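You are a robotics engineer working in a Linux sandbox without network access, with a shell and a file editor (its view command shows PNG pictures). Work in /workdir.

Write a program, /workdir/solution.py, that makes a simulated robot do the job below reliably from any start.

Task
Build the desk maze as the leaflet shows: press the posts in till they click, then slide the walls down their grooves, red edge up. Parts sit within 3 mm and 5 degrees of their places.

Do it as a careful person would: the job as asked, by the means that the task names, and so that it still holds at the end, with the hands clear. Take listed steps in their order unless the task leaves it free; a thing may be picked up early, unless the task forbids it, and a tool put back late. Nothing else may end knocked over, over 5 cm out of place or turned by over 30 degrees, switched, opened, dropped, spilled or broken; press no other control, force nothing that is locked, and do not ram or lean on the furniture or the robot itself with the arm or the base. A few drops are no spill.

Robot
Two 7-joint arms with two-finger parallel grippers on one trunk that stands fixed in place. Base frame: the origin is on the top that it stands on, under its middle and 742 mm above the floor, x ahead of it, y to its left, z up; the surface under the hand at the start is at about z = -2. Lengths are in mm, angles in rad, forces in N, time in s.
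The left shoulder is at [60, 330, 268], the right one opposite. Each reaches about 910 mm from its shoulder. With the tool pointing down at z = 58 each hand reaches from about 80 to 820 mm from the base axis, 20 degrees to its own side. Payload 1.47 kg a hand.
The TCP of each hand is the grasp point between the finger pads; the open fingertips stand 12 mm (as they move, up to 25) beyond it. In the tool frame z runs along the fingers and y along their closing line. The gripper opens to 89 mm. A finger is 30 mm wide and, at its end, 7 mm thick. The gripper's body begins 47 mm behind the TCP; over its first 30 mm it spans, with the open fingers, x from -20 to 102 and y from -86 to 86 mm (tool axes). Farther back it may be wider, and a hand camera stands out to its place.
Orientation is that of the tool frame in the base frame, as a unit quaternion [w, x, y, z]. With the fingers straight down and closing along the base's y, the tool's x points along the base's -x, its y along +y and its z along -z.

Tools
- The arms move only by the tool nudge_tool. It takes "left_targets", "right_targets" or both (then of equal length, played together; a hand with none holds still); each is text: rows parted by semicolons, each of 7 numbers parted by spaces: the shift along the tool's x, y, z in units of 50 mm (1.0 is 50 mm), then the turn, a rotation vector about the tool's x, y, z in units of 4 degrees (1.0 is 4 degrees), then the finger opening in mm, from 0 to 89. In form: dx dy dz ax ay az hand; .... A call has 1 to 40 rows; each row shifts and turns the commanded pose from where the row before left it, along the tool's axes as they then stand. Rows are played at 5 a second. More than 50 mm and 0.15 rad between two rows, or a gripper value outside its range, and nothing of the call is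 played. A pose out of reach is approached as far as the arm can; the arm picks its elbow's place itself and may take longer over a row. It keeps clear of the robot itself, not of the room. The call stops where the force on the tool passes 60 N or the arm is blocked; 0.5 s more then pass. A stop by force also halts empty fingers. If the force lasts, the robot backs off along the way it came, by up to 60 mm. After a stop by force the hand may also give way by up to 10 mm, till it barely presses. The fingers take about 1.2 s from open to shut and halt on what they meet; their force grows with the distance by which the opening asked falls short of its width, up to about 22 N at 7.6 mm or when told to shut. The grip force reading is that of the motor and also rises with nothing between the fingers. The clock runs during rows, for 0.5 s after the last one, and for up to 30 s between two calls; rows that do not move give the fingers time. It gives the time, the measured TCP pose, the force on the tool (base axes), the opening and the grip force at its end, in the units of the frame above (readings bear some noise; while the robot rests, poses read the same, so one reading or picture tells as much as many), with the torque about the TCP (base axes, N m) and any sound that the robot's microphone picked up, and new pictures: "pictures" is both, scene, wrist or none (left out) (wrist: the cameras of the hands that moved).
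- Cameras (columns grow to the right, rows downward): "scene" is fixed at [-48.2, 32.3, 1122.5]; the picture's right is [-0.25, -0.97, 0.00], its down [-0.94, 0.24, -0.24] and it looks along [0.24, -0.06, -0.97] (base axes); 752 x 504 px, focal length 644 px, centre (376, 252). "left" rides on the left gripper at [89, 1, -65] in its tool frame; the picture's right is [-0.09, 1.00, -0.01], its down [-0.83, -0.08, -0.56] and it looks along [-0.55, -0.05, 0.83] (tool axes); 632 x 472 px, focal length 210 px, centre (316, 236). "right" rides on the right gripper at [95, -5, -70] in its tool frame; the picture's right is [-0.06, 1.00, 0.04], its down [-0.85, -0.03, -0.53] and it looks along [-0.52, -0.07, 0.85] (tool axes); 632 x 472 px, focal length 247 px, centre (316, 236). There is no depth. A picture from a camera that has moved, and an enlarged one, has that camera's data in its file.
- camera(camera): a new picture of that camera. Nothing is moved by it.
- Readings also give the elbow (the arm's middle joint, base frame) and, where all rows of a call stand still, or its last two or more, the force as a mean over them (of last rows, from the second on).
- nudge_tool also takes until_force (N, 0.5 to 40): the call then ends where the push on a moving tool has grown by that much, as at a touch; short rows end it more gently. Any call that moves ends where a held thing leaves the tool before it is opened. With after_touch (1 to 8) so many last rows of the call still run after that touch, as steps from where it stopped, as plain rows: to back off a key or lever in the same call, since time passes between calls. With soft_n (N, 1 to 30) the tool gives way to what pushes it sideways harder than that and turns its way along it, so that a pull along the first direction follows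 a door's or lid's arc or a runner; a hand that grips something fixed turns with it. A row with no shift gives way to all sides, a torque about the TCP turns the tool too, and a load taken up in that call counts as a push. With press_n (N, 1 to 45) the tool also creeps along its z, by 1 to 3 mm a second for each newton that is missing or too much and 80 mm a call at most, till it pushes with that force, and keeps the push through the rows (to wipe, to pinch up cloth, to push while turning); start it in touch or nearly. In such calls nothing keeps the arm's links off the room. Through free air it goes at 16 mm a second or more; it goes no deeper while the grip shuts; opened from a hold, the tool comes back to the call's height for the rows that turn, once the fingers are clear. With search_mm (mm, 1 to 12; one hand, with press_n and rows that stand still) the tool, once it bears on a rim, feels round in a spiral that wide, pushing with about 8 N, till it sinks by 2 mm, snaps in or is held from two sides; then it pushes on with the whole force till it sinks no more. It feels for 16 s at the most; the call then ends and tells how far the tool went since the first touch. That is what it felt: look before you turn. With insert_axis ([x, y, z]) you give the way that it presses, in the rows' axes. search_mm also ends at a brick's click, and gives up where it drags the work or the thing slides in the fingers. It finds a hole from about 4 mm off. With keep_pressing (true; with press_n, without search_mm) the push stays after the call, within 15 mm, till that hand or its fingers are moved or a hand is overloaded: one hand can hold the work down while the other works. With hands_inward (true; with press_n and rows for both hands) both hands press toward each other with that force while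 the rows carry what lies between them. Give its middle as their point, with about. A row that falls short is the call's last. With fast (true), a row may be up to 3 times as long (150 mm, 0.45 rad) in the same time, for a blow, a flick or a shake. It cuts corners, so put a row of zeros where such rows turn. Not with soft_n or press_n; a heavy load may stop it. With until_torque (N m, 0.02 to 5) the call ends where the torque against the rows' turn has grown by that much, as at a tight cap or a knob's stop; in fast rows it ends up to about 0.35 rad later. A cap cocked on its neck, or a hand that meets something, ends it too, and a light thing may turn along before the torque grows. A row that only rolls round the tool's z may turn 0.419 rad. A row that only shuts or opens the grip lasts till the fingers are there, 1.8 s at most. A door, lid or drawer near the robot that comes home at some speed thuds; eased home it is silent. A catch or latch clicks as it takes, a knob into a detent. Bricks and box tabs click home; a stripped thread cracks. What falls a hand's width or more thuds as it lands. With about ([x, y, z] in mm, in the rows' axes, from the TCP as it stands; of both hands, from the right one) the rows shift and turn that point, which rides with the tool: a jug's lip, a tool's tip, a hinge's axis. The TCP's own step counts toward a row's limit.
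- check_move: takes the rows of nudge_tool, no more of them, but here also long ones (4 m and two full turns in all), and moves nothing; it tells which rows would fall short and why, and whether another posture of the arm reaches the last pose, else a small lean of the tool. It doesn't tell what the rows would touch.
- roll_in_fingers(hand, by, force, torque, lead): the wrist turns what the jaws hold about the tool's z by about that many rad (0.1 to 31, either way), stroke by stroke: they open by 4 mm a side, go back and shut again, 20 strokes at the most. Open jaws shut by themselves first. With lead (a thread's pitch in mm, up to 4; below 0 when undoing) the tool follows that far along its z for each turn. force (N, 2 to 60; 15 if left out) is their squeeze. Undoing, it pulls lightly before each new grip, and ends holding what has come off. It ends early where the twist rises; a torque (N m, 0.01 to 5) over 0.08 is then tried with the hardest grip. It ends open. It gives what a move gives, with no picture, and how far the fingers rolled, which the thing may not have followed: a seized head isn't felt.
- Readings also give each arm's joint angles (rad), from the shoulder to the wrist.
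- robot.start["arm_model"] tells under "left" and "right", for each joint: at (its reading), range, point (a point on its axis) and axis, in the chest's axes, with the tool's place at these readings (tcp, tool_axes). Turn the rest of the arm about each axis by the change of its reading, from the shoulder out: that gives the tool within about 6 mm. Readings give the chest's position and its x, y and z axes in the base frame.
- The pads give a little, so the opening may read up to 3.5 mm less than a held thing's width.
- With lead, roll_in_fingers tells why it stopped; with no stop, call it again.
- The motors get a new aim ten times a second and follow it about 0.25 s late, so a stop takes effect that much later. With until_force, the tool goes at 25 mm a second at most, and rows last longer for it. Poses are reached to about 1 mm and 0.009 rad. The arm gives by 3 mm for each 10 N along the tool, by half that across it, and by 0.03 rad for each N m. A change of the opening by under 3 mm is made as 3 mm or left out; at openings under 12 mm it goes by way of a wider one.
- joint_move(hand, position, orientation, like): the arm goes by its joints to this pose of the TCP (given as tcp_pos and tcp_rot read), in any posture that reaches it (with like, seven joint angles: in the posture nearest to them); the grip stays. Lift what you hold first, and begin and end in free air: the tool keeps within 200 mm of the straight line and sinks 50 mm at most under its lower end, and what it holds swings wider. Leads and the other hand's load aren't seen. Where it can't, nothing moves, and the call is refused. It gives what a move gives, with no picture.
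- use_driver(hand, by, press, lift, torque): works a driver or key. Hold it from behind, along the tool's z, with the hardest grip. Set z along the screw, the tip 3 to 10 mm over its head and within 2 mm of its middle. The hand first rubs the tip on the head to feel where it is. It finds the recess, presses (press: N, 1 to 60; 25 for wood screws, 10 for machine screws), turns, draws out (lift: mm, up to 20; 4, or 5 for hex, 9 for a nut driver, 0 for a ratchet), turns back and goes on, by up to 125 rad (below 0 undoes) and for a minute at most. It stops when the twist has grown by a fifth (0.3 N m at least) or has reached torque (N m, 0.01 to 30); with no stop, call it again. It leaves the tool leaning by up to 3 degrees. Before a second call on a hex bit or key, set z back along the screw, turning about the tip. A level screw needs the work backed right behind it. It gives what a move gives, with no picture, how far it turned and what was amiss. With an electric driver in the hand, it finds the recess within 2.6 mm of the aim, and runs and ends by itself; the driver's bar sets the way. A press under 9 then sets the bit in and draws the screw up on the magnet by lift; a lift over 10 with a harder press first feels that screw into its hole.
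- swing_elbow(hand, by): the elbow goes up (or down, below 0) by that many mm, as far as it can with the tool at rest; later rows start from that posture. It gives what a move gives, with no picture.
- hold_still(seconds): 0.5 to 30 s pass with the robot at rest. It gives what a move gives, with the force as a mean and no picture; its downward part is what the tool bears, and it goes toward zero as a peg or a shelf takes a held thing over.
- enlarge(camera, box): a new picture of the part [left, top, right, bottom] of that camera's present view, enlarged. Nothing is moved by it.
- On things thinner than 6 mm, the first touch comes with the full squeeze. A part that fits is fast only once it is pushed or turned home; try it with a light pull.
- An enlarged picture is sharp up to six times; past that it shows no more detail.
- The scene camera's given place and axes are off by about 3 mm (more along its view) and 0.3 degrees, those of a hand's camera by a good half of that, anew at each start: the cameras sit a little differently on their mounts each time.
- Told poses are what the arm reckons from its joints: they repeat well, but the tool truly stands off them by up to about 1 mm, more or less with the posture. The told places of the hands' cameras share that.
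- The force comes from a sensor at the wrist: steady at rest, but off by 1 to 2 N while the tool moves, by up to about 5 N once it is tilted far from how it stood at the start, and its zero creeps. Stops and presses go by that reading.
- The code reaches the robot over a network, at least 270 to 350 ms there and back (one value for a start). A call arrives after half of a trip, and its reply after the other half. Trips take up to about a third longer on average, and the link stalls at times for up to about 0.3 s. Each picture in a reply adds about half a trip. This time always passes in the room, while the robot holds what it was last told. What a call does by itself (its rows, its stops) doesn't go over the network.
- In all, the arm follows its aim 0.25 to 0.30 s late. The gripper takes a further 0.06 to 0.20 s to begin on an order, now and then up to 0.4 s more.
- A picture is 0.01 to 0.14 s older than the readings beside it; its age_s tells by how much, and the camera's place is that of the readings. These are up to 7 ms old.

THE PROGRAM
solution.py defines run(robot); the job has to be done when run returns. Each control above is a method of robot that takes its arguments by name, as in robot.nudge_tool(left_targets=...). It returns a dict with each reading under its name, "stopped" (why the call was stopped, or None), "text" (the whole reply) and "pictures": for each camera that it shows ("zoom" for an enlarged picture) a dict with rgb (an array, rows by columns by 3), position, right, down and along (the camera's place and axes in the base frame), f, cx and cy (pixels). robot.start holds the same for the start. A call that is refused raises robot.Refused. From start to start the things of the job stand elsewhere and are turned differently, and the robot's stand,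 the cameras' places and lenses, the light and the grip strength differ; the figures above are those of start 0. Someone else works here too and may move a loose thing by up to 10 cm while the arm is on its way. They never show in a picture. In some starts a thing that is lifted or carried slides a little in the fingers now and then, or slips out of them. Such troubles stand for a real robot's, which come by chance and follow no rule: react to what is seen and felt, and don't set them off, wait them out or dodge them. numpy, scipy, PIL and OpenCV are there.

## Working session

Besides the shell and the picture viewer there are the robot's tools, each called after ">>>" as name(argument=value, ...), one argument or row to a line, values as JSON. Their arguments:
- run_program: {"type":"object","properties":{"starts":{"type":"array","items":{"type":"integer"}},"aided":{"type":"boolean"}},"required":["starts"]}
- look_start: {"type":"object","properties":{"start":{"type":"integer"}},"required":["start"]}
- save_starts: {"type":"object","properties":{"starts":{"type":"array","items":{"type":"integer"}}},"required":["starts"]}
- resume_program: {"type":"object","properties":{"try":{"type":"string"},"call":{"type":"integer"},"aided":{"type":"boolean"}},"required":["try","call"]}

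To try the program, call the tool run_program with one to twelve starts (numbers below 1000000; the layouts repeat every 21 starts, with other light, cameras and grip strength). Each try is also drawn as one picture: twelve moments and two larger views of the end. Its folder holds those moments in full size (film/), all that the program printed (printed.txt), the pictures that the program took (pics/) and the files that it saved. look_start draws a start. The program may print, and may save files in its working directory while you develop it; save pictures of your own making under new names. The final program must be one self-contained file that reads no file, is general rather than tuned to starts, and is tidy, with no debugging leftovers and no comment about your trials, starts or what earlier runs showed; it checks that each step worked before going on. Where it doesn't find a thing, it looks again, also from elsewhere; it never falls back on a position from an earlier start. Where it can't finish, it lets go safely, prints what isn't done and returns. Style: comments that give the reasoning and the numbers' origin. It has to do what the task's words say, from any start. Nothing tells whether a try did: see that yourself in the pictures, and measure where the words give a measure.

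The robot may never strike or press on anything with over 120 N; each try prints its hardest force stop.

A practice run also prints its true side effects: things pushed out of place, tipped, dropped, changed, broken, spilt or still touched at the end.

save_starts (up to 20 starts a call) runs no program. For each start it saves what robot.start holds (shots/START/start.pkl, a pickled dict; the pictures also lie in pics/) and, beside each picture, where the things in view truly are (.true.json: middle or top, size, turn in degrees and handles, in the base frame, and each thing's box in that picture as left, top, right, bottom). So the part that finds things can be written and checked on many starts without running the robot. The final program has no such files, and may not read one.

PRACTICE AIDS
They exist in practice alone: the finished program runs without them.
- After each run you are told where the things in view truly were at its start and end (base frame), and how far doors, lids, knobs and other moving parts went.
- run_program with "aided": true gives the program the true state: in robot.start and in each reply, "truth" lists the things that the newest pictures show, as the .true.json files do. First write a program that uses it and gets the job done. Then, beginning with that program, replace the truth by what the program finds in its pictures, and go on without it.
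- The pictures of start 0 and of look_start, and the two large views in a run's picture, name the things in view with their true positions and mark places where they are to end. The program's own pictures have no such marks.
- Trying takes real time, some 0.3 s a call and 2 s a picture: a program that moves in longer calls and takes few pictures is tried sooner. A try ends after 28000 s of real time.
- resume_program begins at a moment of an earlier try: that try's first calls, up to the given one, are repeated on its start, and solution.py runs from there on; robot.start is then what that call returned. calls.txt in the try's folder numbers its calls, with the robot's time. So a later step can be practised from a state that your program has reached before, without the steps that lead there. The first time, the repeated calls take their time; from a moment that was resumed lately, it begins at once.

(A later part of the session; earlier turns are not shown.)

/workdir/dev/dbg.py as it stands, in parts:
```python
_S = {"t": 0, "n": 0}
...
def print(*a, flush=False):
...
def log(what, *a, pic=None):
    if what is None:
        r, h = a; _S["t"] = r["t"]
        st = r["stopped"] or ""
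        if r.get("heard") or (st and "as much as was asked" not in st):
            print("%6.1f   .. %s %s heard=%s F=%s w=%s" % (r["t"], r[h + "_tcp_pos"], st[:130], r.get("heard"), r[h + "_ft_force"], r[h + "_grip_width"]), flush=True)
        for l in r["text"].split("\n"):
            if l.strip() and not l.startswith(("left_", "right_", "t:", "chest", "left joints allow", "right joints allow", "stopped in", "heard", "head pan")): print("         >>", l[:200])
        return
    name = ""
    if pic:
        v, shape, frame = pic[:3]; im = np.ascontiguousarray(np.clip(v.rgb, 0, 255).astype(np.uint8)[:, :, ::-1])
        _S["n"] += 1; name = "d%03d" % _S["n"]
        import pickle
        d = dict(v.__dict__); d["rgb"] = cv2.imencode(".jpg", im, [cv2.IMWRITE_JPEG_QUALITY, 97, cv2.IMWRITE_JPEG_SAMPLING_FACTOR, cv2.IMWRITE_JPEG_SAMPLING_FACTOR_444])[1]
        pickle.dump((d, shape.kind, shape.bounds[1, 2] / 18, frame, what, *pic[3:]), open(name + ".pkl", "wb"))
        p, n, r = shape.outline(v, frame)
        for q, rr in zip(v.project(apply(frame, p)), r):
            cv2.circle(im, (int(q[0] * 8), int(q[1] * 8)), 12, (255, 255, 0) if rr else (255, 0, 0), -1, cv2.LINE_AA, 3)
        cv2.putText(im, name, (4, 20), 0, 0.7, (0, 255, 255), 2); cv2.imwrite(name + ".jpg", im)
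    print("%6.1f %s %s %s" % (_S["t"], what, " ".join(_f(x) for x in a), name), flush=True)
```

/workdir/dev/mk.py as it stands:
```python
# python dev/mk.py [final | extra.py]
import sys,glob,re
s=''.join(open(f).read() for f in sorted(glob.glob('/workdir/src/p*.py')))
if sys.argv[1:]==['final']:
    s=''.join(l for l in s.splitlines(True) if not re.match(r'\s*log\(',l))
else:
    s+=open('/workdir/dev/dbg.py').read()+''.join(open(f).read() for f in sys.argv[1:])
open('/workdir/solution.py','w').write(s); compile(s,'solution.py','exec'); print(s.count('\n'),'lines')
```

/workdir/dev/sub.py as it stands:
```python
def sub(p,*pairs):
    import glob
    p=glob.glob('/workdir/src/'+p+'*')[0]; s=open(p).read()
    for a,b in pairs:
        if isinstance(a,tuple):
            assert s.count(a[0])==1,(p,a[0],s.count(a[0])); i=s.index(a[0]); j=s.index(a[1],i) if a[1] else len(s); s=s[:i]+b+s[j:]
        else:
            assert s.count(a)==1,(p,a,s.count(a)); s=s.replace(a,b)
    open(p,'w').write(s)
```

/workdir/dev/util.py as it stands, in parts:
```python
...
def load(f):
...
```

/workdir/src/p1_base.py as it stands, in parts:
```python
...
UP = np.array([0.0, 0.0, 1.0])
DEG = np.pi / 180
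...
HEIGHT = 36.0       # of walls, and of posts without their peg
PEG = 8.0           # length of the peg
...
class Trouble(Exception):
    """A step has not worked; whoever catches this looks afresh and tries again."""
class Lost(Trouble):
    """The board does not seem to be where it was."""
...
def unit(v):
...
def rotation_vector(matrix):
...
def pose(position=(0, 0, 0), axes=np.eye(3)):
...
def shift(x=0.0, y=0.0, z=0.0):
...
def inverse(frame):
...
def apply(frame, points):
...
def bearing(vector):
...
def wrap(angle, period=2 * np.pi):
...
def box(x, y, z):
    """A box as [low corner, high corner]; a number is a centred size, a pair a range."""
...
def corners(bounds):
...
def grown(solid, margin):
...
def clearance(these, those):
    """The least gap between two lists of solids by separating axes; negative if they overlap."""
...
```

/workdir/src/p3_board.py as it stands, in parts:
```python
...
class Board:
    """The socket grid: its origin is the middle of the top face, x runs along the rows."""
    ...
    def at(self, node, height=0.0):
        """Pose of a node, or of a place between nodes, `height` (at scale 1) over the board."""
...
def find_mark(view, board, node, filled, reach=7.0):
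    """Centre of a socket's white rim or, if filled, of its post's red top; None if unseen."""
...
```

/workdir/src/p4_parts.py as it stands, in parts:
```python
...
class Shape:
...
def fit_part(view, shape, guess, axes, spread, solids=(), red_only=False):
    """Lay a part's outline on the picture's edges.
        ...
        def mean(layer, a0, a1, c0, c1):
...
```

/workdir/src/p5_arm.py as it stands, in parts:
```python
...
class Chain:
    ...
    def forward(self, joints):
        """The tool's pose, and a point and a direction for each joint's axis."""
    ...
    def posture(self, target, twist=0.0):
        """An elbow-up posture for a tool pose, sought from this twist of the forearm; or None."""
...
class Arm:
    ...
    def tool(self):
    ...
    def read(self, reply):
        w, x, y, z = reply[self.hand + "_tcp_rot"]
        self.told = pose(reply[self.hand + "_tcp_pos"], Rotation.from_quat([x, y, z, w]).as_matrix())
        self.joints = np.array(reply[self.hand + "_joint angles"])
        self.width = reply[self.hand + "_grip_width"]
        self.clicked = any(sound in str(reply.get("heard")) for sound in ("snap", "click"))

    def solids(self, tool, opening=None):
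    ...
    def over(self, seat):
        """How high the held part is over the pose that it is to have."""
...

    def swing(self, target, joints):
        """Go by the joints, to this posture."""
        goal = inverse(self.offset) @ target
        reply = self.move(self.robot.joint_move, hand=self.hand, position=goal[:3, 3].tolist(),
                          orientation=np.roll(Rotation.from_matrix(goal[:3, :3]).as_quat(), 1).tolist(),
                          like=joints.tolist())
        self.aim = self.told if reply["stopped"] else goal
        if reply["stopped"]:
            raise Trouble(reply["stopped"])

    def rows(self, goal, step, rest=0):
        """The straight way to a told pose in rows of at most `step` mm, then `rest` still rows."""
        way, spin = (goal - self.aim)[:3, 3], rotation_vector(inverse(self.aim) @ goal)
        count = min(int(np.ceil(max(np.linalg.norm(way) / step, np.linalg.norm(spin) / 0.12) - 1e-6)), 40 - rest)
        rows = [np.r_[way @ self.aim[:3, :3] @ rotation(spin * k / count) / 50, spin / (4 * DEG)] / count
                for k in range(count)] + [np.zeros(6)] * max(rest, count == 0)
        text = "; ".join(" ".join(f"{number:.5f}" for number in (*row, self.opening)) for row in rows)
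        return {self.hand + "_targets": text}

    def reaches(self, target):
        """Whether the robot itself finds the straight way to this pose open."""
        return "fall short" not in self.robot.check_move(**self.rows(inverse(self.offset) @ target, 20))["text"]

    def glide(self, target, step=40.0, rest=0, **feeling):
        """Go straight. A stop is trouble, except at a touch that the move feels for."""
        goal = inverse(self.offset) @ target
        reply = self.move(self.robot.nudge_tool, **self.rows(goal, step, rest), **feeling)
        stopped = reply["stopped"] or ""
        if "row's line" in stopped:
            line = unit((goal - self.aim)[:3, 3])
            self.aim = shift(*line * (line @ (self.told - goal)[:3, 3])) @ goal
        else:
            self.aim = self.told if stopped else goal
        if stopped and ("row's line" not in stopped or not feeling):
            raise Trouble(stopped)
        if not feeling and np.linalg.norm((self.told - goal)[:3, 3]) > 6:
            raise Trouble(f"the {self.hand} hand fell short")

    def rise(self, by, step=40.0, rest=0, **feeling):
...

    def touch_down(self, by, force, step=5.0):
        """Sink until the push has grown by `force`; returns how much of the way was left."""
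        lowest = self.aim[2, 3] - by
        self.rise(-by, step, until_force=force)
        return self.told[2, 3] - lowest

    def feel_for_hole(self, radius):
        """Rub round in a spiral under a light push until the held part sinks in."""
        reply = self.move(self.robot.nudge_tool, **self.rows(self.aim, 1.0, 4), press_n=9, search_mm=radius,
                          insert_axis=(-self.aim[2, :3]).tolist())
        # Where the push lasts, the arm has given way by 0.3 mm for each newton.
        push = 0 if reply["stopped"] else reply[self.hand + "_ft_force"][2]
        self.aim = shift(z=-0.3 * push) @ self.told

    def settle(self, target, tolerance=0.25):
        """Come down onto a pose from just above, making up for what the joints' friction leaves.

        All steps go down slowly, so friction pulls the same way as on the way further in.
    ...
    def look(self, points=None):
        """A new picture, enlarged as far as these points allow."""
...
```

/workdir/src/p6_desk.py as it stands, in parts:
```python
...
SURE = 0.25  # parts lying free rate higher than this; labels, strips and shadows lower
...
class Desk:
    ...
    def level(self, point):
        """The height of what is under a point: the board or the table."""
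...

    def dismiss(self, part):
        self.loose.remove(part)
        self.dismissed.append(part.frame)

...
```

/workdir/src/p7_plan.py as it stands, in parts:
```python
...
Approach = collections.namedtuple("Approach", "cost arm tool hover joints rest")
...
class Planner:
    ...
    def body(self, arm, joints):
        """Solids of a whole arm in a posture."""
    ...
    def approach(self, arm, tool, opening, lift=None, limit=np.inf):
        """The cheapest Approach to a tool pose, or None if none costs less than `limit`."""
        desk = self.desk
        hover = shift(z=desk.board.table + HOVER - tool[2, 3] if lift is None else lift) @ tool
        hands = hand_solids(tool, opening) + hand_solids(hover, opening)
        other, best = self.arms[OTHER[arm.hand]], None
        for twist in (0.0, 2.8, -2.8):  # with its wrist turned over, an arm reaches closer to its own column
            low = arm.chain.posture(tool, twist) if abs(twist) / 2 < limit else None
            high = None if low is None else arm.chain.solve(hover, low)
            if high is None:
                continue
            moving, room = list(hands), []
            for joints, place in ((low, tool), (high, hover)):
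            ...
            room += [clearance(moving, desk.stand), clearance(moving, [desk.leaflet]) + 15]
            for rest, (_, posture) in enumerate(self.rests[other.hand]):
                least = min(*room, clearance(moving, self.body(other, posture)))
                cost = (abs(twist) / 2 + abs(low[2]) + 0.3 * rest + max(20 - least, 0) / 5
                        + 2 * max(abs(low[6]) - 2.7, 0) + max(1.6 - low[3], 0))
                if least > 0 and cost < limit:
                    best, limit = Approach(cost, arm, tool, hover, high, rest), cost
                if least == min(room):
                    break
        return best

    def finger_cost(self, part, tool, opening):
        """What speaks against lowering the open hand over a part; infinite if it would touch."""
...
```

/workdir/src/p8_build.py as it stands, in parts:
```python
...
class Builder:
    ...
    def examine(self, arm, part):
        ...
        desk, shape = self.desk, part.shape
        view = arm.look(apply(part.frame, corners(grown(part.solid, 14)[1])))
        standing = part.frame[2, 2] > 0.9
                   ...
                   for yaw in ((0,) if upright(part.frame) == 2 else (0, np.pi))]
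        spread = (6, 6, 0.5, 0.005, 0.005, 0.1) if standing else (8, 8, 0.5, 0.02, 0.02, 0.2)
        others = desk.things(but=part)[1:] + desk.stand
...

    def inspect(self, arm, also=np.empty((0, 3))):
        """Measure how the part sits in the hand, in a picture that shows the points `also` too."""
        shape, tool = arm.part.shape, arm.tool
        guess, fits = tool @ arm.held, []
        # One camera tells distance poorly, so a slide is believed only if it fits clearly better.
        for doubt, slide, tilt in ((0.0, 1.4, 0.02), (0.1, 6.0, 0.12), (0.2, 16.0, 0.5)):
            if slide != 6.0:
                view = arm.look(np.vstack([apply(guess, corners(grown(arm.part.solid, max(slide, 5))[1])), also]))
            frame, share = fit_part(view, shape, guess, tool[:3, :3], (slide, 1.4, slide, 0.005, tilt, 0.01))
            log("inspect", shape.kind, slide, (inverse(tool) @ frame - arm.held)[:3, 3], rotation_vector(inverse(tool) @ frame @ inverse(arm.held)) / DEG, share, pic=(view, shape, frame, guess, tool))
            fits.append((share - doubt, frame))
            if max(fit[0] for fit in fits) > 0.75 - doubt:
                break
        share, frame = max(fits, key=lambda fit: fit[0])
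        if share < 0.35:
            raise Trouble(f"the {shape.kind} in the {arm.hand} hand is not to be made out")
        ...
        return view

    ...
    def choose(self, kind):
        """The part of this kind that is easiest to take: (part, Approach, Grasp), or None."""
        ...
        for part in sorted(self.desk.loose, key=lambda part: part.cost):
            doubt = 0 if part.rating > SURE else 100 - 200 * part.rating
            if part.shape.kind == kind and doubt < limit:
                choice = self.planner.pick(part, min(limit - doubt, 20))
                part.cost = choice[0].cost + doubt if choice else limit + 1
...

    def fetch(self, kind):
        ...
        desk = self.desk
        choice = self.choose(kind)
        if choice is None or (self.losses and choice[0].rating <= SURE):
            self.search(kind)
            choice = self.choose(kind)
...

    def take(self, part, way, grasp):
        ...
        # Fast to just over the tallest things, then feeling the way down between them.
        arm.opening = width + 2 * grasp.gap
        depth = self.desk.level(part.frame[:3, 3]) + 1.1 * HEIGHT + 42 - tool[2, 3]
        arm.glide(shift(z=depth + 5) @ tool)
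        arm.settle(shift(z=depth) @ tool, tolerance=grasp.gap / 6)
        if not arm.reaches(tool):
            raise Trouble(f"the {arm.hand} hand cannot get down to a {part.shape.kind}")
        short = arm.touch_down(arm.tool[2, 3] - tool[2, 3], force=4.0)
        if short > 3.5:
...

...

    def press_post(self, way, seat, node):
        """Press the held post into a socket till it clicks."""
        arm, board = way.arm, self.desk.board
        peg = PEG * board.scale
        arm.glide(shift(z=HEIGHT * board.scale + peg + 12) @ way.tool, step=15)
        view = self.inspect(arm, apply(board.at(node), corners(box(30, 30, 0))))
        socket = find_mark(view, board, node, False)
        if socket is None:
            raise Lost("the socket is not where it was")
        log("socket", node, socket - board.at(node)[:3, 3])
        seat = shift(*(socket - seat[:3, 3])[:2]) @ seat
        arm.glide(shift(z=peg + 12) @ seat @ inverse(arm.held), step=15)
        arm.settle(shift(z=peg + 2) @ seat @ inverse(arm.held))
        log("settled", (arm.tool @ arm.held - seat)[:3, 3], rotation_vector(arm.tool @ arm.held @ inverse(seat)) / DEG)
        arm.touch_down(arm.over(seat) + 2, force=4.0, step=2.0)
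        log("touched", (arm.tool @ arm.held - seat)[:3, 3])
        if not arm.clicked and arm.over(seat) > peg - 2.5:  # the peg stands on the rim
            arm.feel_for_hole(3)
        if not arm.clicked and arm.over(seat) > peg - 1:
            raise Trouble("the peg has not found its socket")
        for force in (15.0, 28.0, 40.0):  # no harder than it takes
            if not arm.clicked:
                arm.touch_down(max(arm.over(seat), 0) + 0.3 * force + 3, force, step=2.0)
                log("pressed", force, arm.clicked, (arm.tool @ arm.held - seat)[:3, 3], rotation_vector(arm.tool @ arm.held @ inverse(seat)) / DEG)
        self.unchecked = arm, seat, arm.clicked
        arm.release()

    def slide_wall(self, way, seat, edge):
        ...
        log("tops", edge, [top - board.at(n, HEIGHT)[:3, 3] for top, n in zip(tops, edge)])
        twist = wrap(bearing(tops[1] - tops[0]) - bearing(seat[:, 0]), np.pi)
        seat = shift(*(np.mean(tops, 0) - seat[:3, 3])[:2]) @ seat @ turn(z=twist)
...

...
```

View /workdir/view/a.png

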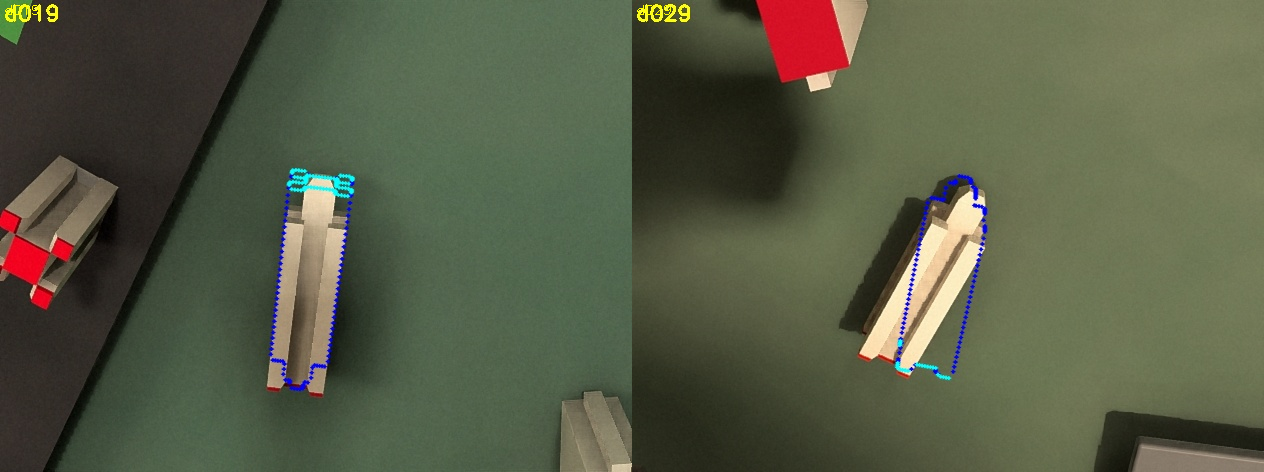

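```bash
cd /workdir/dev; python - <<'E'
from sub import sub
sub('p5',(('    def swing(self','    def rows('),'''    def swing(self, target, joints):
        """Go by the joints, to this posture.

        With a load the robot refuses wide swings, such as turning the wrist over;
        those are made in short legs along the same way.
        """
        def leg(goal, posture):
            try:
                reply = self.robot.joint_move(
                    hand=self.hand, position=goal[:3, 3].tolist(), like=posture.tolist(),
                    orientation=np.roll(Rotation.from_matrix(goal[:3, :3]).as_quat(), 1).tolist())
            except self.robot.Refused:
                return False
            self.read(reply)
            log(None, reply, self.hand)
            self.aim = self.told if reply["stopped"] else goal
            if reply["stopped"]:
                raise Trouble(reply["stopped"])
            return True

        stages = list(np.linspace(self.joints, joints, 8)[1:-1]) if self.part else []
        while not leg(inverse(self.offset) @ target, joints):
            if not stages:
                raise Trouble(f"the {self.hand} arm finds no way")
            leg(self.chain.forward(stages[0])[0], stages.pop(0))

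'''),
('''        if not feeling and np.linalg.norm((self.told - goal)[:3, 3]) > 6:
            raise''','''        if "out of reach" in reply["text"] and np.linalg.norm((self.told - goal)[:3, 3]) > 3:
            self.aim = self.told
            raise'''),
(('    def touch_down(','    def feel_for_hole'),'''    def touch_down(self, by, force, step=5.0):
        """Sink until the push has grown by `force`; returns how much of the way was left."""
        lowest = self.aim[2, 3] - by
        self.rise(-by, step, until_force=force)
        return self.told[2, 3] - lowest

    def press(self, by, force):
        """From a touch, push straight down with this force on what may give by so much.

        The arm itself gives by 0.3 mm for each newton, and stretches outward by a
        fifth of that, which would drag the board along; the aim makes up for both.
        """
        inward = unit(np.r_[(self.chain.shoulder - self.told[:3, 3])[:2], 0])
        way = (by + 0.3 * force) * (0.2 * inward - UP)
        self.glide(shift(*way) @ self.offset @ self.aim, step=2.0, until_force=force)

'''),
('''        self.width = reply[self.hand + "_grip_width"]
''','''        self.width = reply[self.hand + "_grip_width"]
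        self.force = np.array(reply[self.hand + "_ft_force"])
'''),
('''reply[self.hand + "_ft_force"][2]
''','''self.force[2]
'''))
sub('p7',(('            for rest, (_, posture) in','        return best\n\n    def finger_cost'),'''            for rest, (_, posture) in enumerate(self.rests[other.hand]):
                # The robot stops its arms some 50 mm short of each other.
                spare = clearance(moving, [grown(solid, 45) for solid in self.body(other, posture)])
                cost = (abs(twist) / 2 + abs(low[2]) + 0.3 * rest + max(20 - min(room), 0) / 5 + (30 - spare) / 15
                        + 2 * max(abs(low[6]) - 2.7, 0) + max(1.6 - low[3], 0))
                if min(room) > 0 and spare > -25 and cost < limit:
                    best, limit = Approach(cost, arm, tool, hover, high, rest), cost
                if spare > 25:
                    break
'''))
sub('p8',('(8, 8, 0.5, 0.02, 0.02, 0.2)','(13, 13, 0.5, 0.02, 0.02, 0.45)'),
('corners(grown(part.solid, 14)[1])','corners(grown(part.solid, 16)[1])'),
('''        arm.opening = width + 2 * grasp.gap
''','''        arm.opening = width + 2 * grasp.gap
        if not arm.reaches(tool):
            raise Trouble(f"the {arm.hand} hand cannot get down to a {part.shape.kind}")
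'''),
('''        if not arm.reaches(tool):
            raise Trouble(f"the {arm.hand} hand cannot get down to a {part.shape.kind}")
        short''','''        short'''),
(('    def press_post(','        arm.settle(shift(z=peg + 2)'),'''    def press_post(self, way, seat, node):
        """Press the held post into a socket till it clicks."""
        arm, board = way.arm, self.desk.board
        peg, around = PEG * board.scale, apply(board.at(node), corners(box(30, 30, 0)))
        across = way.tool[:3, 1] * np.sign(way.tool[:3, 1] @ (board.frame - seat)[:3, 3])
        beside = shift(*(17 * across + peg * UP)) @ seat
        arm.glide(shift(z=HEIGHT + 12) @ beside @ inverse(arm.held), step=15)
        if find_mark(self.inspect(arm, around), board, node, False) is None:
            raise Lost("the socket is not where it was")
        # With the peg on the board beside the socket, one picture gives the exact way between them.
        arm.glide(shift(z=8) @ beside @ inverse(arm.held), step=12)
        arm.touch_down(16, force=3.0, step=1.5)
        log("felt", arm.over(beside))
        if abs(arm.over(beside)) > 6:
            raise Trouble("the peg does not touch the board where it should")
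        view = self.inspect(arm, around, too_high=arm.over(beside))
        socket = find_mark(view, board, node, False)
        if socket is None:
            raise Trouble("the socket is not to be seen")
        log("socket", node, arm.hand, socket - board.at(node)[:3, 3])
        self.desk.follow(socket - board.at(node)[:3, 3])
        seat = shift(*(socket - seat[:3, 3])[:2]) @ seat
        arm.rise(8)
        arm.glide(shift(z=peg + 9) @ seat @ inverse(arm.held), step=10)
'''),
('''                arm.touch_down(max(arm.over(seat), 0) + 0.3 * force + 3, force, step=2.0)
                log("pressed", force, arm.clicked, (arm.tool @ arm.held - seat)[:3, 3], rotation_vector(arm.tool @ arm.held @ inverse(seat)) / DEG)''','''                arm.press(max(arm.over(seat), 0) + 3, force)
                log("pressed", force, arm.clicked, (arm.tool @ arm.held - seat)[:3, 3], arm.force)'''),
('''    def inspect(self, arm, also=np.empty((0, 3))):''','''    def inspect(self, arm, also=np.empty((0, 3)), too_high=None):'''),
('''        guess, fits = tool @ arm.held, []
''','''        guess, fits = tool @ arm.held, []
        if too_high is not None:
            view = arm.look(np.vstack([apply(guess, corners(grown(arm.part.solid, 5)[1])), also]))
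            ray = guess[:3, 3] - view.eye
            axes = np.column_stack([np.cross(tool[:3, 1], UP), tool[:3, 1], UP])
            frame, share = fit_part(view, shape, shift(*(-too_high * ray / ray[2])) @ guess, axes, (3, 1.4, 0.1, 0.005, 0.08, 0.01))
            log("refit", (inverse(tool) @ frame - arm.held)[:3, 3], rotation_vector(inverse(tool) @ frame @ inverse(arm.held)) / DEG, share, pic=(view, shape, frame, guess, tool))
            if share < 0.4:
                raise Trouble("the post is not to be made out")
            arm.held = inverse(tool) @ frame
            return view
'''),
('((0.0, 1.4, 0.02), (0.1, 6.0, 0.12), (0.2, 16.0, 0.5))','((0.0, 1.4, 0.02), (0.2, 6.0, 0.12), (0.35, 16.0, 0.5))'),
('> 0.75 - doubt','> 0.5'),
('''        twist = wrap(bearing(tops[1]''','''        self.desk.follow(np.mean(tops, 0) - seat[:3, 3])
        twist = wrap(bearing(tops[1]'''),
('''        choice = self.choose(kind)
        if choice is None or (self.losses and choice[0].rating <= SURE):
''','''        choice = None if self.losses else self.choose(kind)
        if choice is None:
'''),
('''            doubt = 0 if part.rating > SURE else 100 - 200 * part.rating
''','''            doubt = 0 if part.rating > SURE else 100 - 200 * part.rating
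            doubt -= 20 * (self.desk.level(part.frame[:3, 3]) == self.desk.board.z)  # it would be in the way
'''))
sub('p6',('''    def dismiss(self''','''    def follow(self, off):
        """The board is loose and may creep. A sighting is off by as much, so it counts by half."""
        self.board = Board(*(self.board.numbers + np.r_[off[:2] / 2, 0, 0, 0]))

    def dismiss(self'''))
s=open('dbg.py').read()
s=s.replace('''        import pickle
''','''        import pickle
        T = [t for t in _S.get("truth") or [] if shape.kind in t["name"]]; tr = None
        if T:
            c = apply(frame, shape.bounds.mean(0)); tr = min(T, key=lambda t: np.linalg.norm(np.array(t["centre"]) - c)); e = np.array(tr["centre"]) - c
            a += ("true", np.round(e @ pic[4][:3, :3] if len(pic) > 4 else e, 1))
        v.truth = tr
''')
s=s.replace('if r.get("heard") or (st','if (r.get("heard") and "snap" != r.get("heard")) or (st').replace('"stopped in",','"stopped", "the left tool went", "the right tool went",').replace('l[:200])','l[:200], flush=True)')
s+='''_run = run
def run(robot):
    import traceback
    class R:
        def __getattr__(self, k):
            f = getattr(robot, k)
            if k not in ("enlarge", "camera"): return f
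            def g(**kw):
                r = f(**kw); _S["truth"] = r.get("truth"); return r
            return g
    try: _run(R())
    except Exception:
        print(traceback.format_exc()[-700:], flush=True); raise
'''
open('dbg.py','w').write(s)
E
python mk.py; python chk.py; python -c "
import json,glob; print(json.load(open(glob.glob('/workdir/shots/0/**/*.true.json',recursive=True)[0]))  .__repr__()[:500])"
```

```text
1829 lines
unused globals []
unknown attrs ['HALF', 'Refused', 'STEP', '_replace', 'arm', 'camera', 'check_move', 'endwise', 'enlarge', 'format_exc', 'gap', 'hover', 'joint_move', 'lean', 'nudge_tool', 'start', 'x']
unused defs ['__getattr__', '__init__', 'truth']
long lines [1456, 1796, 1798, 1807, 1810]
{'time_s': 0.0, 'things': [{'name': 'short wall', 'centre': [401.0, 175.0, 16.0], 'size': [90.0, 12.0, 36.0], 'yaw': -1.0, 'tilt': 0, 'foot_top_z': [-2.0, 34.0], 'box': [227, 165, 246, 217]}, {'name': 'short wall', 'centre': [120.0, -32.0, 16.0], 'size': [90.0, 12.0, 36.0], 'yaw': 46.0, 'tilt': 0, 'foot_top_z': [-2.0, 34.0], 'box': [363, 295, 410, 327]}, {'name': 'short wall', 'centre': [533.0, 434.0, 16.0], 'size': [90.0, 12.0, 36.0], 'yaw': 20.0, 'tilt': 0, 'foot_top_z': [-2.0, 34.0]}, {'name'
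```

>>> run_program(
  starts=[46,47,48,49,50,51],
  aided=true,
)

```text
start 46: the program ran to its end; ended at 3289 s after 922 calls; force stops 0; side effects: none; picture: runs/016_start46/film.png
truly, at the start (base frame, mm): short wall middle [573.0, 297.0, 19.0], turned -49.0 degrees; short wall middle [554.0, 433.0, 19.0], turned 112.0 degrees; short wall middle [408.0, -296.0, 19.0], turned -8.0 degrees; short wall middle [454.0, 201.0, 19.0], turned 9.0 degrees; short wall middle [114.0, -257.0, 19.0], turned 168.0 degrees; short wall middle [358.0, 196.0, 19.0], turned -49.0 degrees; short wall middle [236.0, -321.0, 19.0], turned 155.0 degrees; short wall middle [472.0, -20.0, 19.0], turned -95.0 degrees; short wall middle [71.0, 165.0, 19.0], turned -10.0 degrees; short wall middle [345.0, -527.0, 19.0], turned 128.0 degrees; grooved post middle [449.0, 244.0, 6.0], turned 25.0 degrees; grooved post middle [81.0, 55.0, 6.0], turned -47.0 degrees; grooved post middle [116.0, 236.0, 6.0], turned 91.0 degrees; grooved post middle [240.0, 269.0, 6.0], turned 45.0 degrees; grooved post middle [429.0, -390.0, 6.0], turned -108.0 degrees; grooved post middle [266.0, -279.0, 6.0], turned -137.0 degrees
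truly, at the end (base frame, mm): short wall middle [573.0, 297.0, 19.0], turned -49.0 degrees; short wall middle [63.0, -115.0, 19.0], turned 61.0 degrees; short wall middle [554.0, 433.0, 19.0], turned 112.0 degrees; short wall middle [408.0, -296.0, 19.0], turned -8.0 degrees; short wall middle [454.0, 201.0, 19.0], turned 9.0 degrees; short wall middle [114.0, -257.0, 19.0], turned 168.0 degrees; short wall middle [358.0, 196.0, 19.0], turned -49.0 degrees; short wall middle [236.0, -321.0, 19.0], turned 155.0 degrees; short wall middle [226.0, 398.0, 19.0], turned 134.0 degrees; short wall middle [472.0, -20.0, 19.0], turned -95.0 degrees; short wall middle [71.0, 165.0, 19.0], turned -10.0 degrees; short wall middle [345.0, -527.0, 19.0], turned 128.0 degrees; grooved post middle [330.0, 15.0, 32.0], turned 171.0 degrees; grooved post middle [298.0, -186.0, 32.0], turned 171.0 degrees; grooved post middle [431.0, -1.0, 32.0], turned 171.0 degrees; grooved post middle [314.0, -86.0, 32.0], turned 171.0 degrees
Not finished: the post at (2, 2) would not go in.
Posts missing: [(2, 2)]
Walls missing: [((1, 0), (1, 1)), ((2, 1), (2, 2)), ((0, 2), (1, 2)), ((1, 2), (2, 2)), ((2, 2), (3, 2)), ((0, 0), (0, 1)), ((3, 0), (3, 1)), ((0, 1), (0, 2)), ((3, 1), (3, 2)), ((0, 0), (1, 0)), ((1, 0), (2, 0)), ((2, 0), (3, 0))]

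start 47: the program ran to its end; ended at 1792 s after 1367 calls; force stops 0; side effects: dm post is still touched; picture: runs/016_start47/film.png
truly, at the start (base frame, mm): short wall middle [372.0, 261.0, 11.0], turned -60.0 degrees; short wall middle [293.0, -239.0, 11.0], turned -53.0 degrees; short wall middle [450.0, 261.0, 11.0], turned -6.0 degrees; short wall middle [138.0, 39.0, 11.0], turned 35.0 degrees; short wall middle [59.0, 162.0, 11.0], turned -173.0 degrees; short wall middle [95.0, -96.0, 11.0], turned 164.0 degrees; short wall middle [583.0, 217.0, 11.0], turned 145.0 degrees; short wall middle [461.0, -340.0, 11.0], turned -136.0 degrees; short wall middle [429.0, 412.0, 11.0], turned 177.0 degrees; short wall middle [289.0, -508.0, 11.0], turned -25.0 degrees; short wall middle [234.0, 240.0, 11.0], turned -26.0 degrees; short wall middle [405.0, -245.0, 11.0], turned -47.0 degrees; grooved post middle [497.0, 181.0, 0.0], turned 41.0 degrees; grooved post middle [449.0, 211.0, 0.0], turned 101.0 degrees; grooved post middle [504.0, 121.0, 0.0], turned -63.0 degrees; grooved post middle [568.0, 348.0, 0.0], turned -64.0 degrees
truly, at the end (base frame, mm): short wall middle [372.0, 261.0, 11.0], turned -60.0 degrees; short wall middle [293.0, -239.0, 11.0], turned -53.0 degrees; short wall middle [450.0, 261.0, 11.0], turned -6.0 degrees; short wall middle [138.0, 39.0, 11.0], turned 35.0 degrees; short wall middle [59.0, 162.0, 11.0], turned -173.0 degrees; short wall middle [95.0, -96.0, 11.0], turned 164.0 degrees; short wall middle [583.0, 217.0, 11.0], turned 145.0 degrees; short wall middle [461.0, -340.0, 11.0], turned -136.0 degrees; short wall middle [429.0, 412.0, 11.0], turned 177.0 degrees; short wall middle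 [289.0, -508.0, 11.0], turned -25.0 degrees; short wall middle [234.0, 240.0, 11.0], turned -26.0 degrees; short wall middle [405.0, -245.0, 11.0], turned -47.0 degrees; grooved post middle [345.0, 97.0, 22.0], turned 170.0 degrees; grooved post middle [240.0, 23.0, 22.0], turned 170.0 degrees; grooved post middle [313.0, -82.0, 22.0], turned 170.0 degrees; grooved post middle [223.0, -66.0, 22.0], turned -100.0 degrees
A post has slipped out of the right hand.
A post has slipped out of the left hand.
A post has slipped out of the left hand.
Not finished: the post at (3, 1) would not go in.
Posts missing: [(3, 1), (1, 2), (2, 2)]
Walls missing: [((1, 0), (1, 1)), ((2, 1), (2, 2)), ((0, 2), (1, 2)), ((1, 2), (2, 2)), ((2, 2), (3, 2)), ((0, 0), (0, 1)), ((3, 0), (3, 1)), ((0, 1), (0, 2)), ((3, 1), (3, 2)), ((0, 0), (1, 0)), ((1, 0), (2, 0)), ((2, 0), (3, 0))]
The right hand stays where it is: the right arm finds no way

start 48: the program ran to its end; ended at 1645 s after 867 calls; force stops 0; side effects: none; picture: runs/016_start48/film.png
truly, at the start (base frame, mm): short wall middle [357.0, 285.0, 16.0], turned 124.0 degrees; short wall middle [458.0, -342.0, 16.0], turned 67.0 degrees; short wall middle [258.0, 441.0, 16.0], turned 91.0 degrees; short wall middle [133.0, -175.0, 16.0], turned 136.0 degrees; short wall middle [84.0, 120.0, 16.0], turned -89.0 degrees; short wall middle [154.0, -237.0, 16.0], turned -13.0 degrees; short wall middle [405.0, 499.0, 16.0], turned 106.0 degrees; short wall middle [264.0, -428.0, 16.0], turned -127.0 degrees; short wall middle [468.0, 289.0, 16.0], turned 82.0 degrees; short wall middle [453.0, -193.0, 16.0], turned -74.0 degrees; short wall middle [574.0, 351.0, 16.0], turned 179.0 degrees; short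 wall middle [532.0, -220.0, 16.0], turned 26.0 degrees; grooved post middle [136.0, 255.0, 4.0], turned -109.0 degrees; grooved post middle [329.0, 483.0, 4.0], turned -39.0 degrees; grooved post middle [239.0, 303.0, 4.0], turned 44.0 degrees; grooved post middle [608.0, 423.0, 4.0], turned 152.0 degrees
truly, at the end (base frame, mm): short wall middle [306.0, 89.0, 32.0], turned 173.0 degrees; short wall middle [454.0, 118.0, 32.0], turned 83.0 degrees; short wall middle [319.0, 183.0, 32.0], turned 173.0 degrees; short wall middle [133.0, -175.0, 16.0], turned 136.0 degrees; short wall middle [84.0, 120.0, 16.0], turned -89.0 degrees; short wall middle [154.0, -237.0, 16.0], turned -13.0 degrees; short wall middle [389.0, -17.0, 32.0], turned -8.0 degrees; short wall middle [264.0, -428.0, 16.0], turned -127.0 degrees; short wall middle [442.0, 24.0, 32.0], turned 83.0 degrees; short wall middle [429.0, -70.0, 32.0], turned -97.0 degrees; short wall middle [343.0, -183.0, 16.0], turned 180.0 degrees; short wall middle [532.0, -220.0, 16.0], turned 26.0 degrees; grooved post middle [329.0, -106.0, 28.0], turned 173.0 degrees; grooved post middle [259.0, 95.0, 28.0], turned 173.0 degrees; grooved post middle [341.0, -12.0, 28.0], turned 173.0 degrees; grooved post middle [366.0, 177.0, 28.0], turned 172.0 degrees
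Not finished: the wall at ((3, 0), (3, 1)) would not go in.
Posts missing: []
Walls missing: [((3, 0), (3, 1)), ((0, 1), (0, 2)), ((3, 1), (3, 2)), ((0, 0), (1, 0)), ((1, 0), (2, 0)), ((2, 0), (3, 0))]

start 49: the program ran to its end; ended at 2222 s after 899 calls; force stops 0; side effects: none; picture: runs/016_start49/film.png
truly, at the start (base frame, mm): short wall middle [214.0, 360.0, 14.0], turned -174.0 degrees; short wall middle [189.0, -221.0, 14.0], turned 169.0 degrees; short wall middle [128.0, 200.0, 14.0], turned 151.0 degrees; short wall middle [599.0, -257.0, 14.0], turned -175.0 degrees; short wall middle [185.0, -30.0, 14.0], turned 97.0 degrees; short wall middle [314.0, -128.0, 14.0], turned -58.0 degrees; short wall middle [556.0, -124.0, 14.0], turned -23.0 degrees; short wall middle [137.0, -118.0, 14.0], turned -153.0 degrees; short wall middle [437.0, 415.0, 14.0], turned -64.0 degrees; short wall middle [319.0, -344.0, 14.0], turned 148.0 degrees; grooved post middle [168.0, 292.0, 2.0], turned 138.0 degrees; grooved post middle [429.0, 558.0, 2.0], turned -87.0 degrees; grooved post middle [473.0, 454.0, 2.0], turned 177.0 degrees; grooved post middle [203.0, 405.0, 2.0], turned -9.0 degrees; grooved post middle [363.0, -99.0, 2.0], turned 112.0 degrees; grooved post middle [460.0, -205.0, 4.0], turned 134.0 degrees
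truly, at the end (base frame, mm): short wall middle [214.0, 360.0, 14.0], turned -174.0 degrees; short wall middle [189.0, -221.0, 14.0], turned 169.0 degrees; short wall middle [128.0, 200.0, 14.0], turned 151.0 degrees; short wall middle [599.0, -257.0, 14.0], turned -175.0 degrees; short wall middle [185.0, -30.0, 14.0], turned 97.0 degrees; short wall middle [314.0, -128.0, 14.0], turned -58.0 degrees; short wall middle [196.0, 569.0, 14.0], turned 108.0 degrees; short wall middle [556.0, -124.0, 14.0], turned -23.0 degrees; short wall middle [139.0, 457.0, 14.0], turned 153.0 degrees; short wall middle [137.0, -118.0, 14.0], turned -153.0 degrees; short wall middle [437.0, 415.0, 14.0], turned -64.0 degrees; short wall middle [319.0, -344.0, 14.0], turned 148.0 degrees; grooved post middle [358.0, 76.0, 27.0], turned -171.0 degrees; grooved post middle [326.0, 270.0, 27.0], turned -171.0 degrees; grooved post middle [261.0, 60.0, 27.0], turned -171.0 degrees; grooved post middle [439.0, 189.0, 27.0], turned -171.0 degrees
Not finished: the post at (2, 2) would not go in.
Posts missing: [(2, 2)]
Walls missing: [((1, 0), (1, 1)), ((2, 1), (2, 2)), ((0, 2), (1, 2)), ((1, 2), (2, 2)), ((2, 2), (3, 2)), ((0, 0), (0, 1)), ((3, 0), (3, 1)), ((0, 1), (0, 2)), ((3, 1), (3, 2)), ((0, 0), (1, 0)), ((1, 0), (2, 0)), ((2, 0), (3, 0))]

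start 50: the program ran to its end; ended at 1454 s after 609 calls; force stops 1, the hardest at 62 N; side effects: club stock was pushed out of place; club stock was pushed out of place; club stock was pushed out of place; dm rack was pushed out of place; dm board was pushed out of place; picture: runs/016_start50/film.png
truly, at the start (base frame, mm): short wall middle [205.0, 463.0, 10.0], turned 115.0 degrees; short wall middle [87.0, -209.0, 10.0], turned -158.0 degrees; short wall middle [488.0, 510.0, 10.0], turned -115.0 degrees; short wall middle [570.0, -203.0, 10.0], turned 42.0 degrees; short wall middle [192.0, 123.0, 10.0], turned -95.0 degrees; short wall middle [113.0, -89.0, 10.0], turned -5.0 degrees; short wall middle [386.0, 389.0, 10.0], turned -6.0 degrees; short wall middle [190.0, -296.0, 10.0], turned 127.0 degrees; short wall middle [320.0, 598.0, 10.0], turned 11.0 degrees; short wall middle [304.0, -123.0, 10.0], turned 83.0 degrees; short wall middle [550.0, 425.0, 10.0], turned -177.0 degrees; short wall middle [139.0, 100.0, 10.0], turned 92.0 degrees; grooved post middle [251.0, 296.0, -2.0], turned 127.0 degrees; grooved post middle [212.0, 369.0, -2.0], turned -121.0 degrees; grooved post middle [117.0, 185.0, -2.0], turned -128.0 degrees; grooved post middle [459.0, 304.0, -2.0], turned 150.0 degrees
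truly, at the end (base frame, mm): short wall middle [205.0, 463.0, 10.0], turned 115.0 degrees; short wall middle [87.0, -209.0, 10.0], turned -158.0 degrees; short wall middle [488.0, 510.0, 10.0], turned -115.0 degrees; short wall middle [614.0, -293.0, -2.0], turned 74.0 degrees; short wall middle [192.0, 123.0, 10.0], turned -95.0 degrees; short wall middle [113.0, -89.0, 10.0], turned -5.0 degrees; short wall middle [386.0, 389.0, 10.0], turned -6.0 degrees; short wall middle [190.0, -296.0, 10.0], turned 127.0 degrees; short wall middle [320.0, 598.0, 10.0], turned 11.0 degrees; short wall middle [175.0, -138.0, -2.0], turned 110.0 degrees; short wall middle [546.0, 489.0, 10.0], turned 178.0 degrees; short wall middle [139.0, 100.0, 10.0], turned 92.0 degrees; grooved post middle [251.0, 296.0, -2.0], turned 127.0 degrees; grooved post middle [212.0, 369.0, -2.0], turned -121.0 degrees; grooved post middle [117.0, 185.0, -2.0], turned -128.0 degrees; grooved post middle [425.0, -116.0, -2.0], turned -172.0 degrees
A post has slipped out of the right hand.
Not finished: the post at (2, 0) would not go in.
Posts missing: [(2, 0), (0, 1), (1, 1), (2, 1), (3, 1), (1, 2), (2, 2)]
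Walls missing: [((1, 0), (1, 1)), ((2, 1), (2, 2)), ((0, 2), (1, 2)), ((1, 2), (2, 2)), ((2, 2), (3, 2)), ((0, 0), (0, 1)), ((3, 0), (3, 1)), ((0, 1), (0, 2)), ((3, 1), (3, 2)), ((0, 0), (1, 0)), ((1, 0), (2, 0)), ((2, 0), (3, 0))]

start 51: the program ran to its end; ended at 1996 s after 977 calls; force stops 0; side effects: none; picture: runs/016_start51/film.png
truly, at the start (base frame, mm): short wall middle [264.0, 288.0, 13.0], turned -64.0 degrees; short wall middle [448.0, -185.0, 13.0], turned -11.0 degrees; short wall middle [168.0, 298.0, 13.0], turned -9.0 degrees; short wall middle [421.0, -295.0, 13.0], turned 3.0 degrees; short wall middle [529.0, 329.0, 13.0], turned -72.0 degrees; short wall middle [152.0, -272.0, 13.0], turned 97.0 degrees; short wall middle [350.0, 492.0, 13.0], turned -153.0 degrees; short wall middle [124.0, -51.0, 13.0], turned 97.0 degrees; short wall middle [402.0, 273.0, 13.0], turned 101.0 degrees; short wall middle [421.0, -250.0, 13.0], turned 6.0 degrees; short wall middle [466.0, 347.0, 13.0], turned -82.0 degrees; short wall middle [534.0, -129.0, 13.0], turned -84.0 degrees; grooved post middle [458.0, 250.0, 0.0], turned 149.0 degrees; grooved post middle [200.0, 451.0, 0.0], turned 131.0 degrees; grooved post middle [146.0, 194.0, 0.0], turned 15.0 degrees; grooved post middle [528.0, -227.0, 0.0], turned -129.0 degrees
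truly, at the end (base frame, mm): short wall middle [264.0, 288.0, 13.0], turned -64.0 degrees; short wall middle [448.0, -185.0, 13.0], turned -11.0 degrees; short wall middle [168.0, 298.0, 13.0], turned -9.0 degrees; short wall middle [442.0, 127.0, 17.0], turned -45.0 degrees; short wall middle [529.0, 329.0, 13.0], turned -72.0 degrees; short wall middle [152.0, -272.0, 13.0], turned 97.0 degrees; short wall middle [302.0, 57.0, 30.0], turned -174.0 degrees; short wall middle [124.0, -51.0, 13.0], turned 97.0 degrees; short wall middle [416.0, -32.0, 30.0], turned 6.0 degrees; short wall middle [449.0, 126.0, 43.0], turned -84.0 degrees; short wall middle [347.0, 485.0, 13.0], turned 180.0 degrees; short wall middle [534.0, -129.0, 13.0], turned -84.0 degrees; grooved post middle [365.0, -38.0, 26.0], turned -174.0 degrees; grooved post middle [376.0, -140.0, 26.0], turned -174.0 degrees; grooved post middle [466.0, -27.0, 26.0], turned -174.0 degrees; grooved post middle [455.0, 75.0, 26.0], turned -173.0 degrees
Not finished: the wall at ((0, 2), (1, 2)) would not go in.
Posts missing: []
Walls missing: [((0, 2), (1, 2)), ((1, 2), (2, 2)), ((2, 2), (3, 2)), ((0, 0), (0, 1)), ((3, 0), (3, 1)), ((0, 1), (0, 2)), ((3, 1), (3, 2)), ((0, 0), (1, 0)), ((1, 0), (2, 0)), ((2, 0), (3, 0))]
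```

```bash
cd /workdir/dev; cat > sm.py <<'E'
import sys,glob,re,collections
for d in sorted(sum([glob.glob('/workdir/runs/'+a+'*') for a in sys.argv[1:]],[])):
    L=open(d+'/log.txt').read().split('\n'); T=collections.OrderedDict(); nb=0; tb=0
    for l in L:
        if ' BUILT ' in l: nb+=1; tb=l.split()[0]
        if '!!' in l and 'missing' not in l and 'is built' not in l:
            m=l.split('!! ')[1].replace('Trying again: ','').replace('; the commanded pose is now the measured one','')[:64]; T.setdefault(m,[]).append(l.split('.')[0].strip())
    print(d.split('/')[-1],'built',nb,'at',tb,'CRASH' if any('Error' in l for l in L) else '')
    for m,t in T.items(): print('   ',m,'x%d'%len(t) if len(t)>4 else '',' '.join(t[:4]))
E
python sm.py 016
```

```text
016_start46 built 7 at 979.9 
    the right arm finds no way x18 395 412 412 412
    the right hand fell short  412
    the socket is not to be seen x5 544 885 896 907
    the left arm finds no way  706 706 706 706
    the left hand cannot get down to a post  767
    there is no post where one was seen x27 995 1017 1173 1190
    no post is to be found within reach  1681 2057 3014
    Not finished: the post at (2, 2) would not go in.  3285
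016_start47 built 5 at 1516.5 
    the socket is not to be seen x34 142 153 164 176
    stopped in row 3 (right hand): the held thing left the tool  478
    A post has slipped out of the right hand.  479
    stopped in row 6 (left hand): the held thing left the tool  685
    A post has slipped out of the left hand.  686 1020
    the peg does not touch the board where it should  864
    stopped in row 5 (left hand): the held thing left the tool  1018
    the right hand cannot get down to a post  1162
    the right arm finds no way x39 1544 1550 1556 1563
    Not finished: the post at (3, 1) would not go in.  1779
    The right hand stays where it is: the right arm finds no way  1785
016_start48 built 14 at 966.8 
    the right arm finds no way  533 609 609 609
    the posts are not where they were x28 816 991 1012 1030
    Not finished: the wall at ((3, 0), (3, 1)) would not go in.  1624
016_start49 built 7 at 881.9 
    the socket is not to be seen x14 292 303 315 326
    the left arm finds no way x12 744 1010 1010 1154
    there is no post where one was seen x29 889 898 904 913
    Not finished: the post at (2, 2) would not go in.  2217
016_start50 built 1 at 187.5 
    the socket is not to be seen  235 246 257 268
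    stopped in row 9 (right hand): the force on the tool passed its   334
    the socket is not where it was x5 340 448 467 484
    stopped (right hand): the held thing left the tool  359
    A post has slipped out of the right hand.  361
    there is no post where one was seen x20 532 628 661 708
    Not finished: the post at (2, 0) would not go in.  1438
016_start51 built 10 at 739.1 
    the socket is not to be seen  138 149
    the posts are not where they were x18 766 1124 1142 1159
    the wall has not gone home  816 1268
    there is no wall where one was seen x7 828 945 1063 1306
    Not finished: the wall at ((0, 2), (1, 2)) would not go in.  1983
```

```bash
cd /workdir/dev; cat > lg.sh <<'E'
#!/bin/bash
# lg.sh run t0 t1 [grep -v pattern]
awk -v a=$2 -v b=$3 '{if($1+0>0)t=$1+0} t>=a && t<=b' /workdir/runs/$1/log.txt | grep -v "${4:-XXXX}" | sed 's/  */ /g; s/; the commanded pose.*//; s/Trying again: //' | cut -c1-${W:-135}
E
chmod +x lg.sh; ./lg.sh 016_start50 220 236; ./lg.sh 016_start50 266 342; ./lg.sh 016_start47 135 143;  ./lg.sh 016_start48 985 1013; ./lg.sh 016_start51 755 830
```

```text
 231.2 inspect post 1.40 [0.17 0.23 0.16] [0.03 0.05 -0.03] 0.91 true [0.90 -76.3 55.1] d009
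 235.7 felt -0.09 
 235.7 refit [0.49 -0.06 -0.09] [0.03 -0.05 -0.03] 0.88 true [0.00 -76.5 7.20] d010
 235.7 !! the socket is not to be seen
 268.6 felt -0.10 
 268.6 refit [0.01 0.20 -0.10] [0.01 0.04 -0.01] 0.90 true [0.40 -76.5 7.10] d016
 268.6 !! the socket is not to be seen
 272.8 set down [160.3 -8.11 44.6] 
 282.3 fetch post [160.8 -8.49 17.5] 2.00 right 0.67 (False,1,0.00,0,6.00) 0 [1.27 -0.30 -0.00 2.65 -0.00 0.80 -0.30] 
 289.8 examine post [161.4 -8.55 17.5] [0.53 -0.05 0.03] (1.00) true [99.6 151.5 8.40] d017
 289.8 take right 0.67 (False,1,0.00,0,6.00) 0 
 297.9 gripped -0.07 11.80 11.69 [-0.22 0.32 0.57] 
 304.8 inspect post 1.40 [0.07 -0.14 0.37] [0.00 -0.05 0.01] 0.84 true [-0.50 -76.5 55.2] d018
 310.3 felt -0.33 
 310.3 refit [0.26 0.07 -0.33] [-0.00 0.00 0.03] 0.83 true [0.60 -76.1 6.90] d019
 310.3 socket (2,0) right [0.21 0.05 0.00] 
 317.5 settled [-0.91 0.64 10.4] [-0.23 -0.07 0.14] 
 319.3 touched [-0.26 0.33 6.19] 
 327.4 .. [262.1, 47.9, 51.9] stopped in row 4 (right hand): it sank and bears again, or is held from two sides
 329.3 pressed 15.00 False [-2.11 -0.75 1.50] [-0.90 -1.10 1.40] 
 331.6 pressed 28.00 False [-2.12 -0.55 1.01] [-5.30 -5.90 24.7] 
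 334.5 .. [262.2, 47.7, 50.2] stopped in row 9 (right hand): the force on the tool passed its limit at 62 N (the readings are from afte
 >> stops so far: 1, the hardest at 62 N
 334.5 !! stopped in row 9 (right hand): the force on the tool passed its limit at 62 N (the readings are from after the stop)
 >> stops so far: 1, the hardest at 62 N
 >> stops so far: 1, the hardest at 62 N
 >> stops so far: 1, the hardest at 62 N
 >> stops so far: 1, the hardest at 62 N
 340.8 inspect post 1.40 [-0.15 0.16 -0.01] [-0.01 -0.00 -0.00] 0.00 true [-0.70 -93.4 0.60] d020
 340.8 inspect post 6.00 [3.73 0.30 2.43] [-0.01 -2.33 0.04] 0.37 true [-4.40 -93.6 -1.80] d021
 340.8 inspect post 16.00 [-1.60 0.45 1.49] [-0.02 -18.2 0.04] 0.83 true [2.00 -93.7 -0.70] d022
 340.8 !! the socket is not where it was
 >> stops so far: 1, the hardest at 62 N
 >> stops so far: 1, the hardest at 62 N
 >> stops so far: 1, the hardest at 62 N
 >> stops so far: 1, the hardest at 62 N
 >> stops so far: 1, the hardest at 62 N
 >> stops so far: 1, the hardest at 62 N
 137.5 inspect post 1.40 [-0.25 -0.13 -0.22] [-0.01 -0.05 0.02] 0.65 true [240.8 -150.7 78.4] d003
 142.2 felt -1.17 
 142.2 refit [1.46 0.12 -1.18] [-0.01 0.56 0.02] 0.84 true [238.6 -150.7 29.8] d004
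 142.2 !! the socket is not to be seen
 991.0 inspect wall 1.40 [-0.06 0.42 0.11] [-0.01 0.20 0.02] 0.80 true [-0.40 -0.10 0.80] d061
 991.0 !! the posts are not where they were
1002.7 board again [347.8 35.6 14.1 -1.70 0.99] 
1012.4 inspect wall 1.40 [0.34 -0.24 -0.23] [-0.02 -0.02 -0.05] 0.79 true [0.10 0.20 0.20] d062
1012.4 !! the posts are not where they were
 759.6 gripped 1.08 12.90 12.67 [0.12 -0.71 -0.79] 
 766.4 inspect wall 1.40 [0.62 -0.04 0.05] [0.01 -0.08 0.13] 0.82 true [-1.20 -0.10 0.60] d053
 766.4 !! the posts are not where they were
 777.7 board again [359.3 13.6 10.7 -1.46 1.06] 
 786.2 inspect wall 1.40 [0.12 -0.08 0.09] [-0.02 0.29 0.11] 0.84 true [-1.40 -0.30 -0.30] d054
 786.2 tops ((0,2),(1,2)) ([0.38 -0.93 -0.32],[-0.00 -0.52 -0.32]) 
 792.4 settled [-0.18 0.70 40.6] [-0.03 0.00 -0.03] 
 794.0 lowered [-0.24 1.34 37.9] 
 800.2 .. [449.7, 123.1, 73.5] stopped in row 4 (right hand): it sank and bears again, or is held from two sides
 800.2 searched [0.43 1.46 18.6] 
 802.0 lowered 17.50 
 805.1 sits wall [-0.35 -2.10 -0.00] 2.03 3.20 0.32 true [0.40 6.20 19.3] d055
 815.1 pushed 27.19 
 816.1 !! the wall has not gone home
 821.3 fetch wall [453.8 109.9 29.7] 1.00 left 0.90 (False,0,0.00,0,6.00) 0 [0.51 0.07 -0.00 2.25 0.00 0.82 -1.03] 
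 828.8 examine wall [451.6 109.7 29.7] [-2.27 -0.18 0.01] (0.00) true [-0.60 20.3 19.3] d056
 828.8 !! there is no wall where one was seen
```

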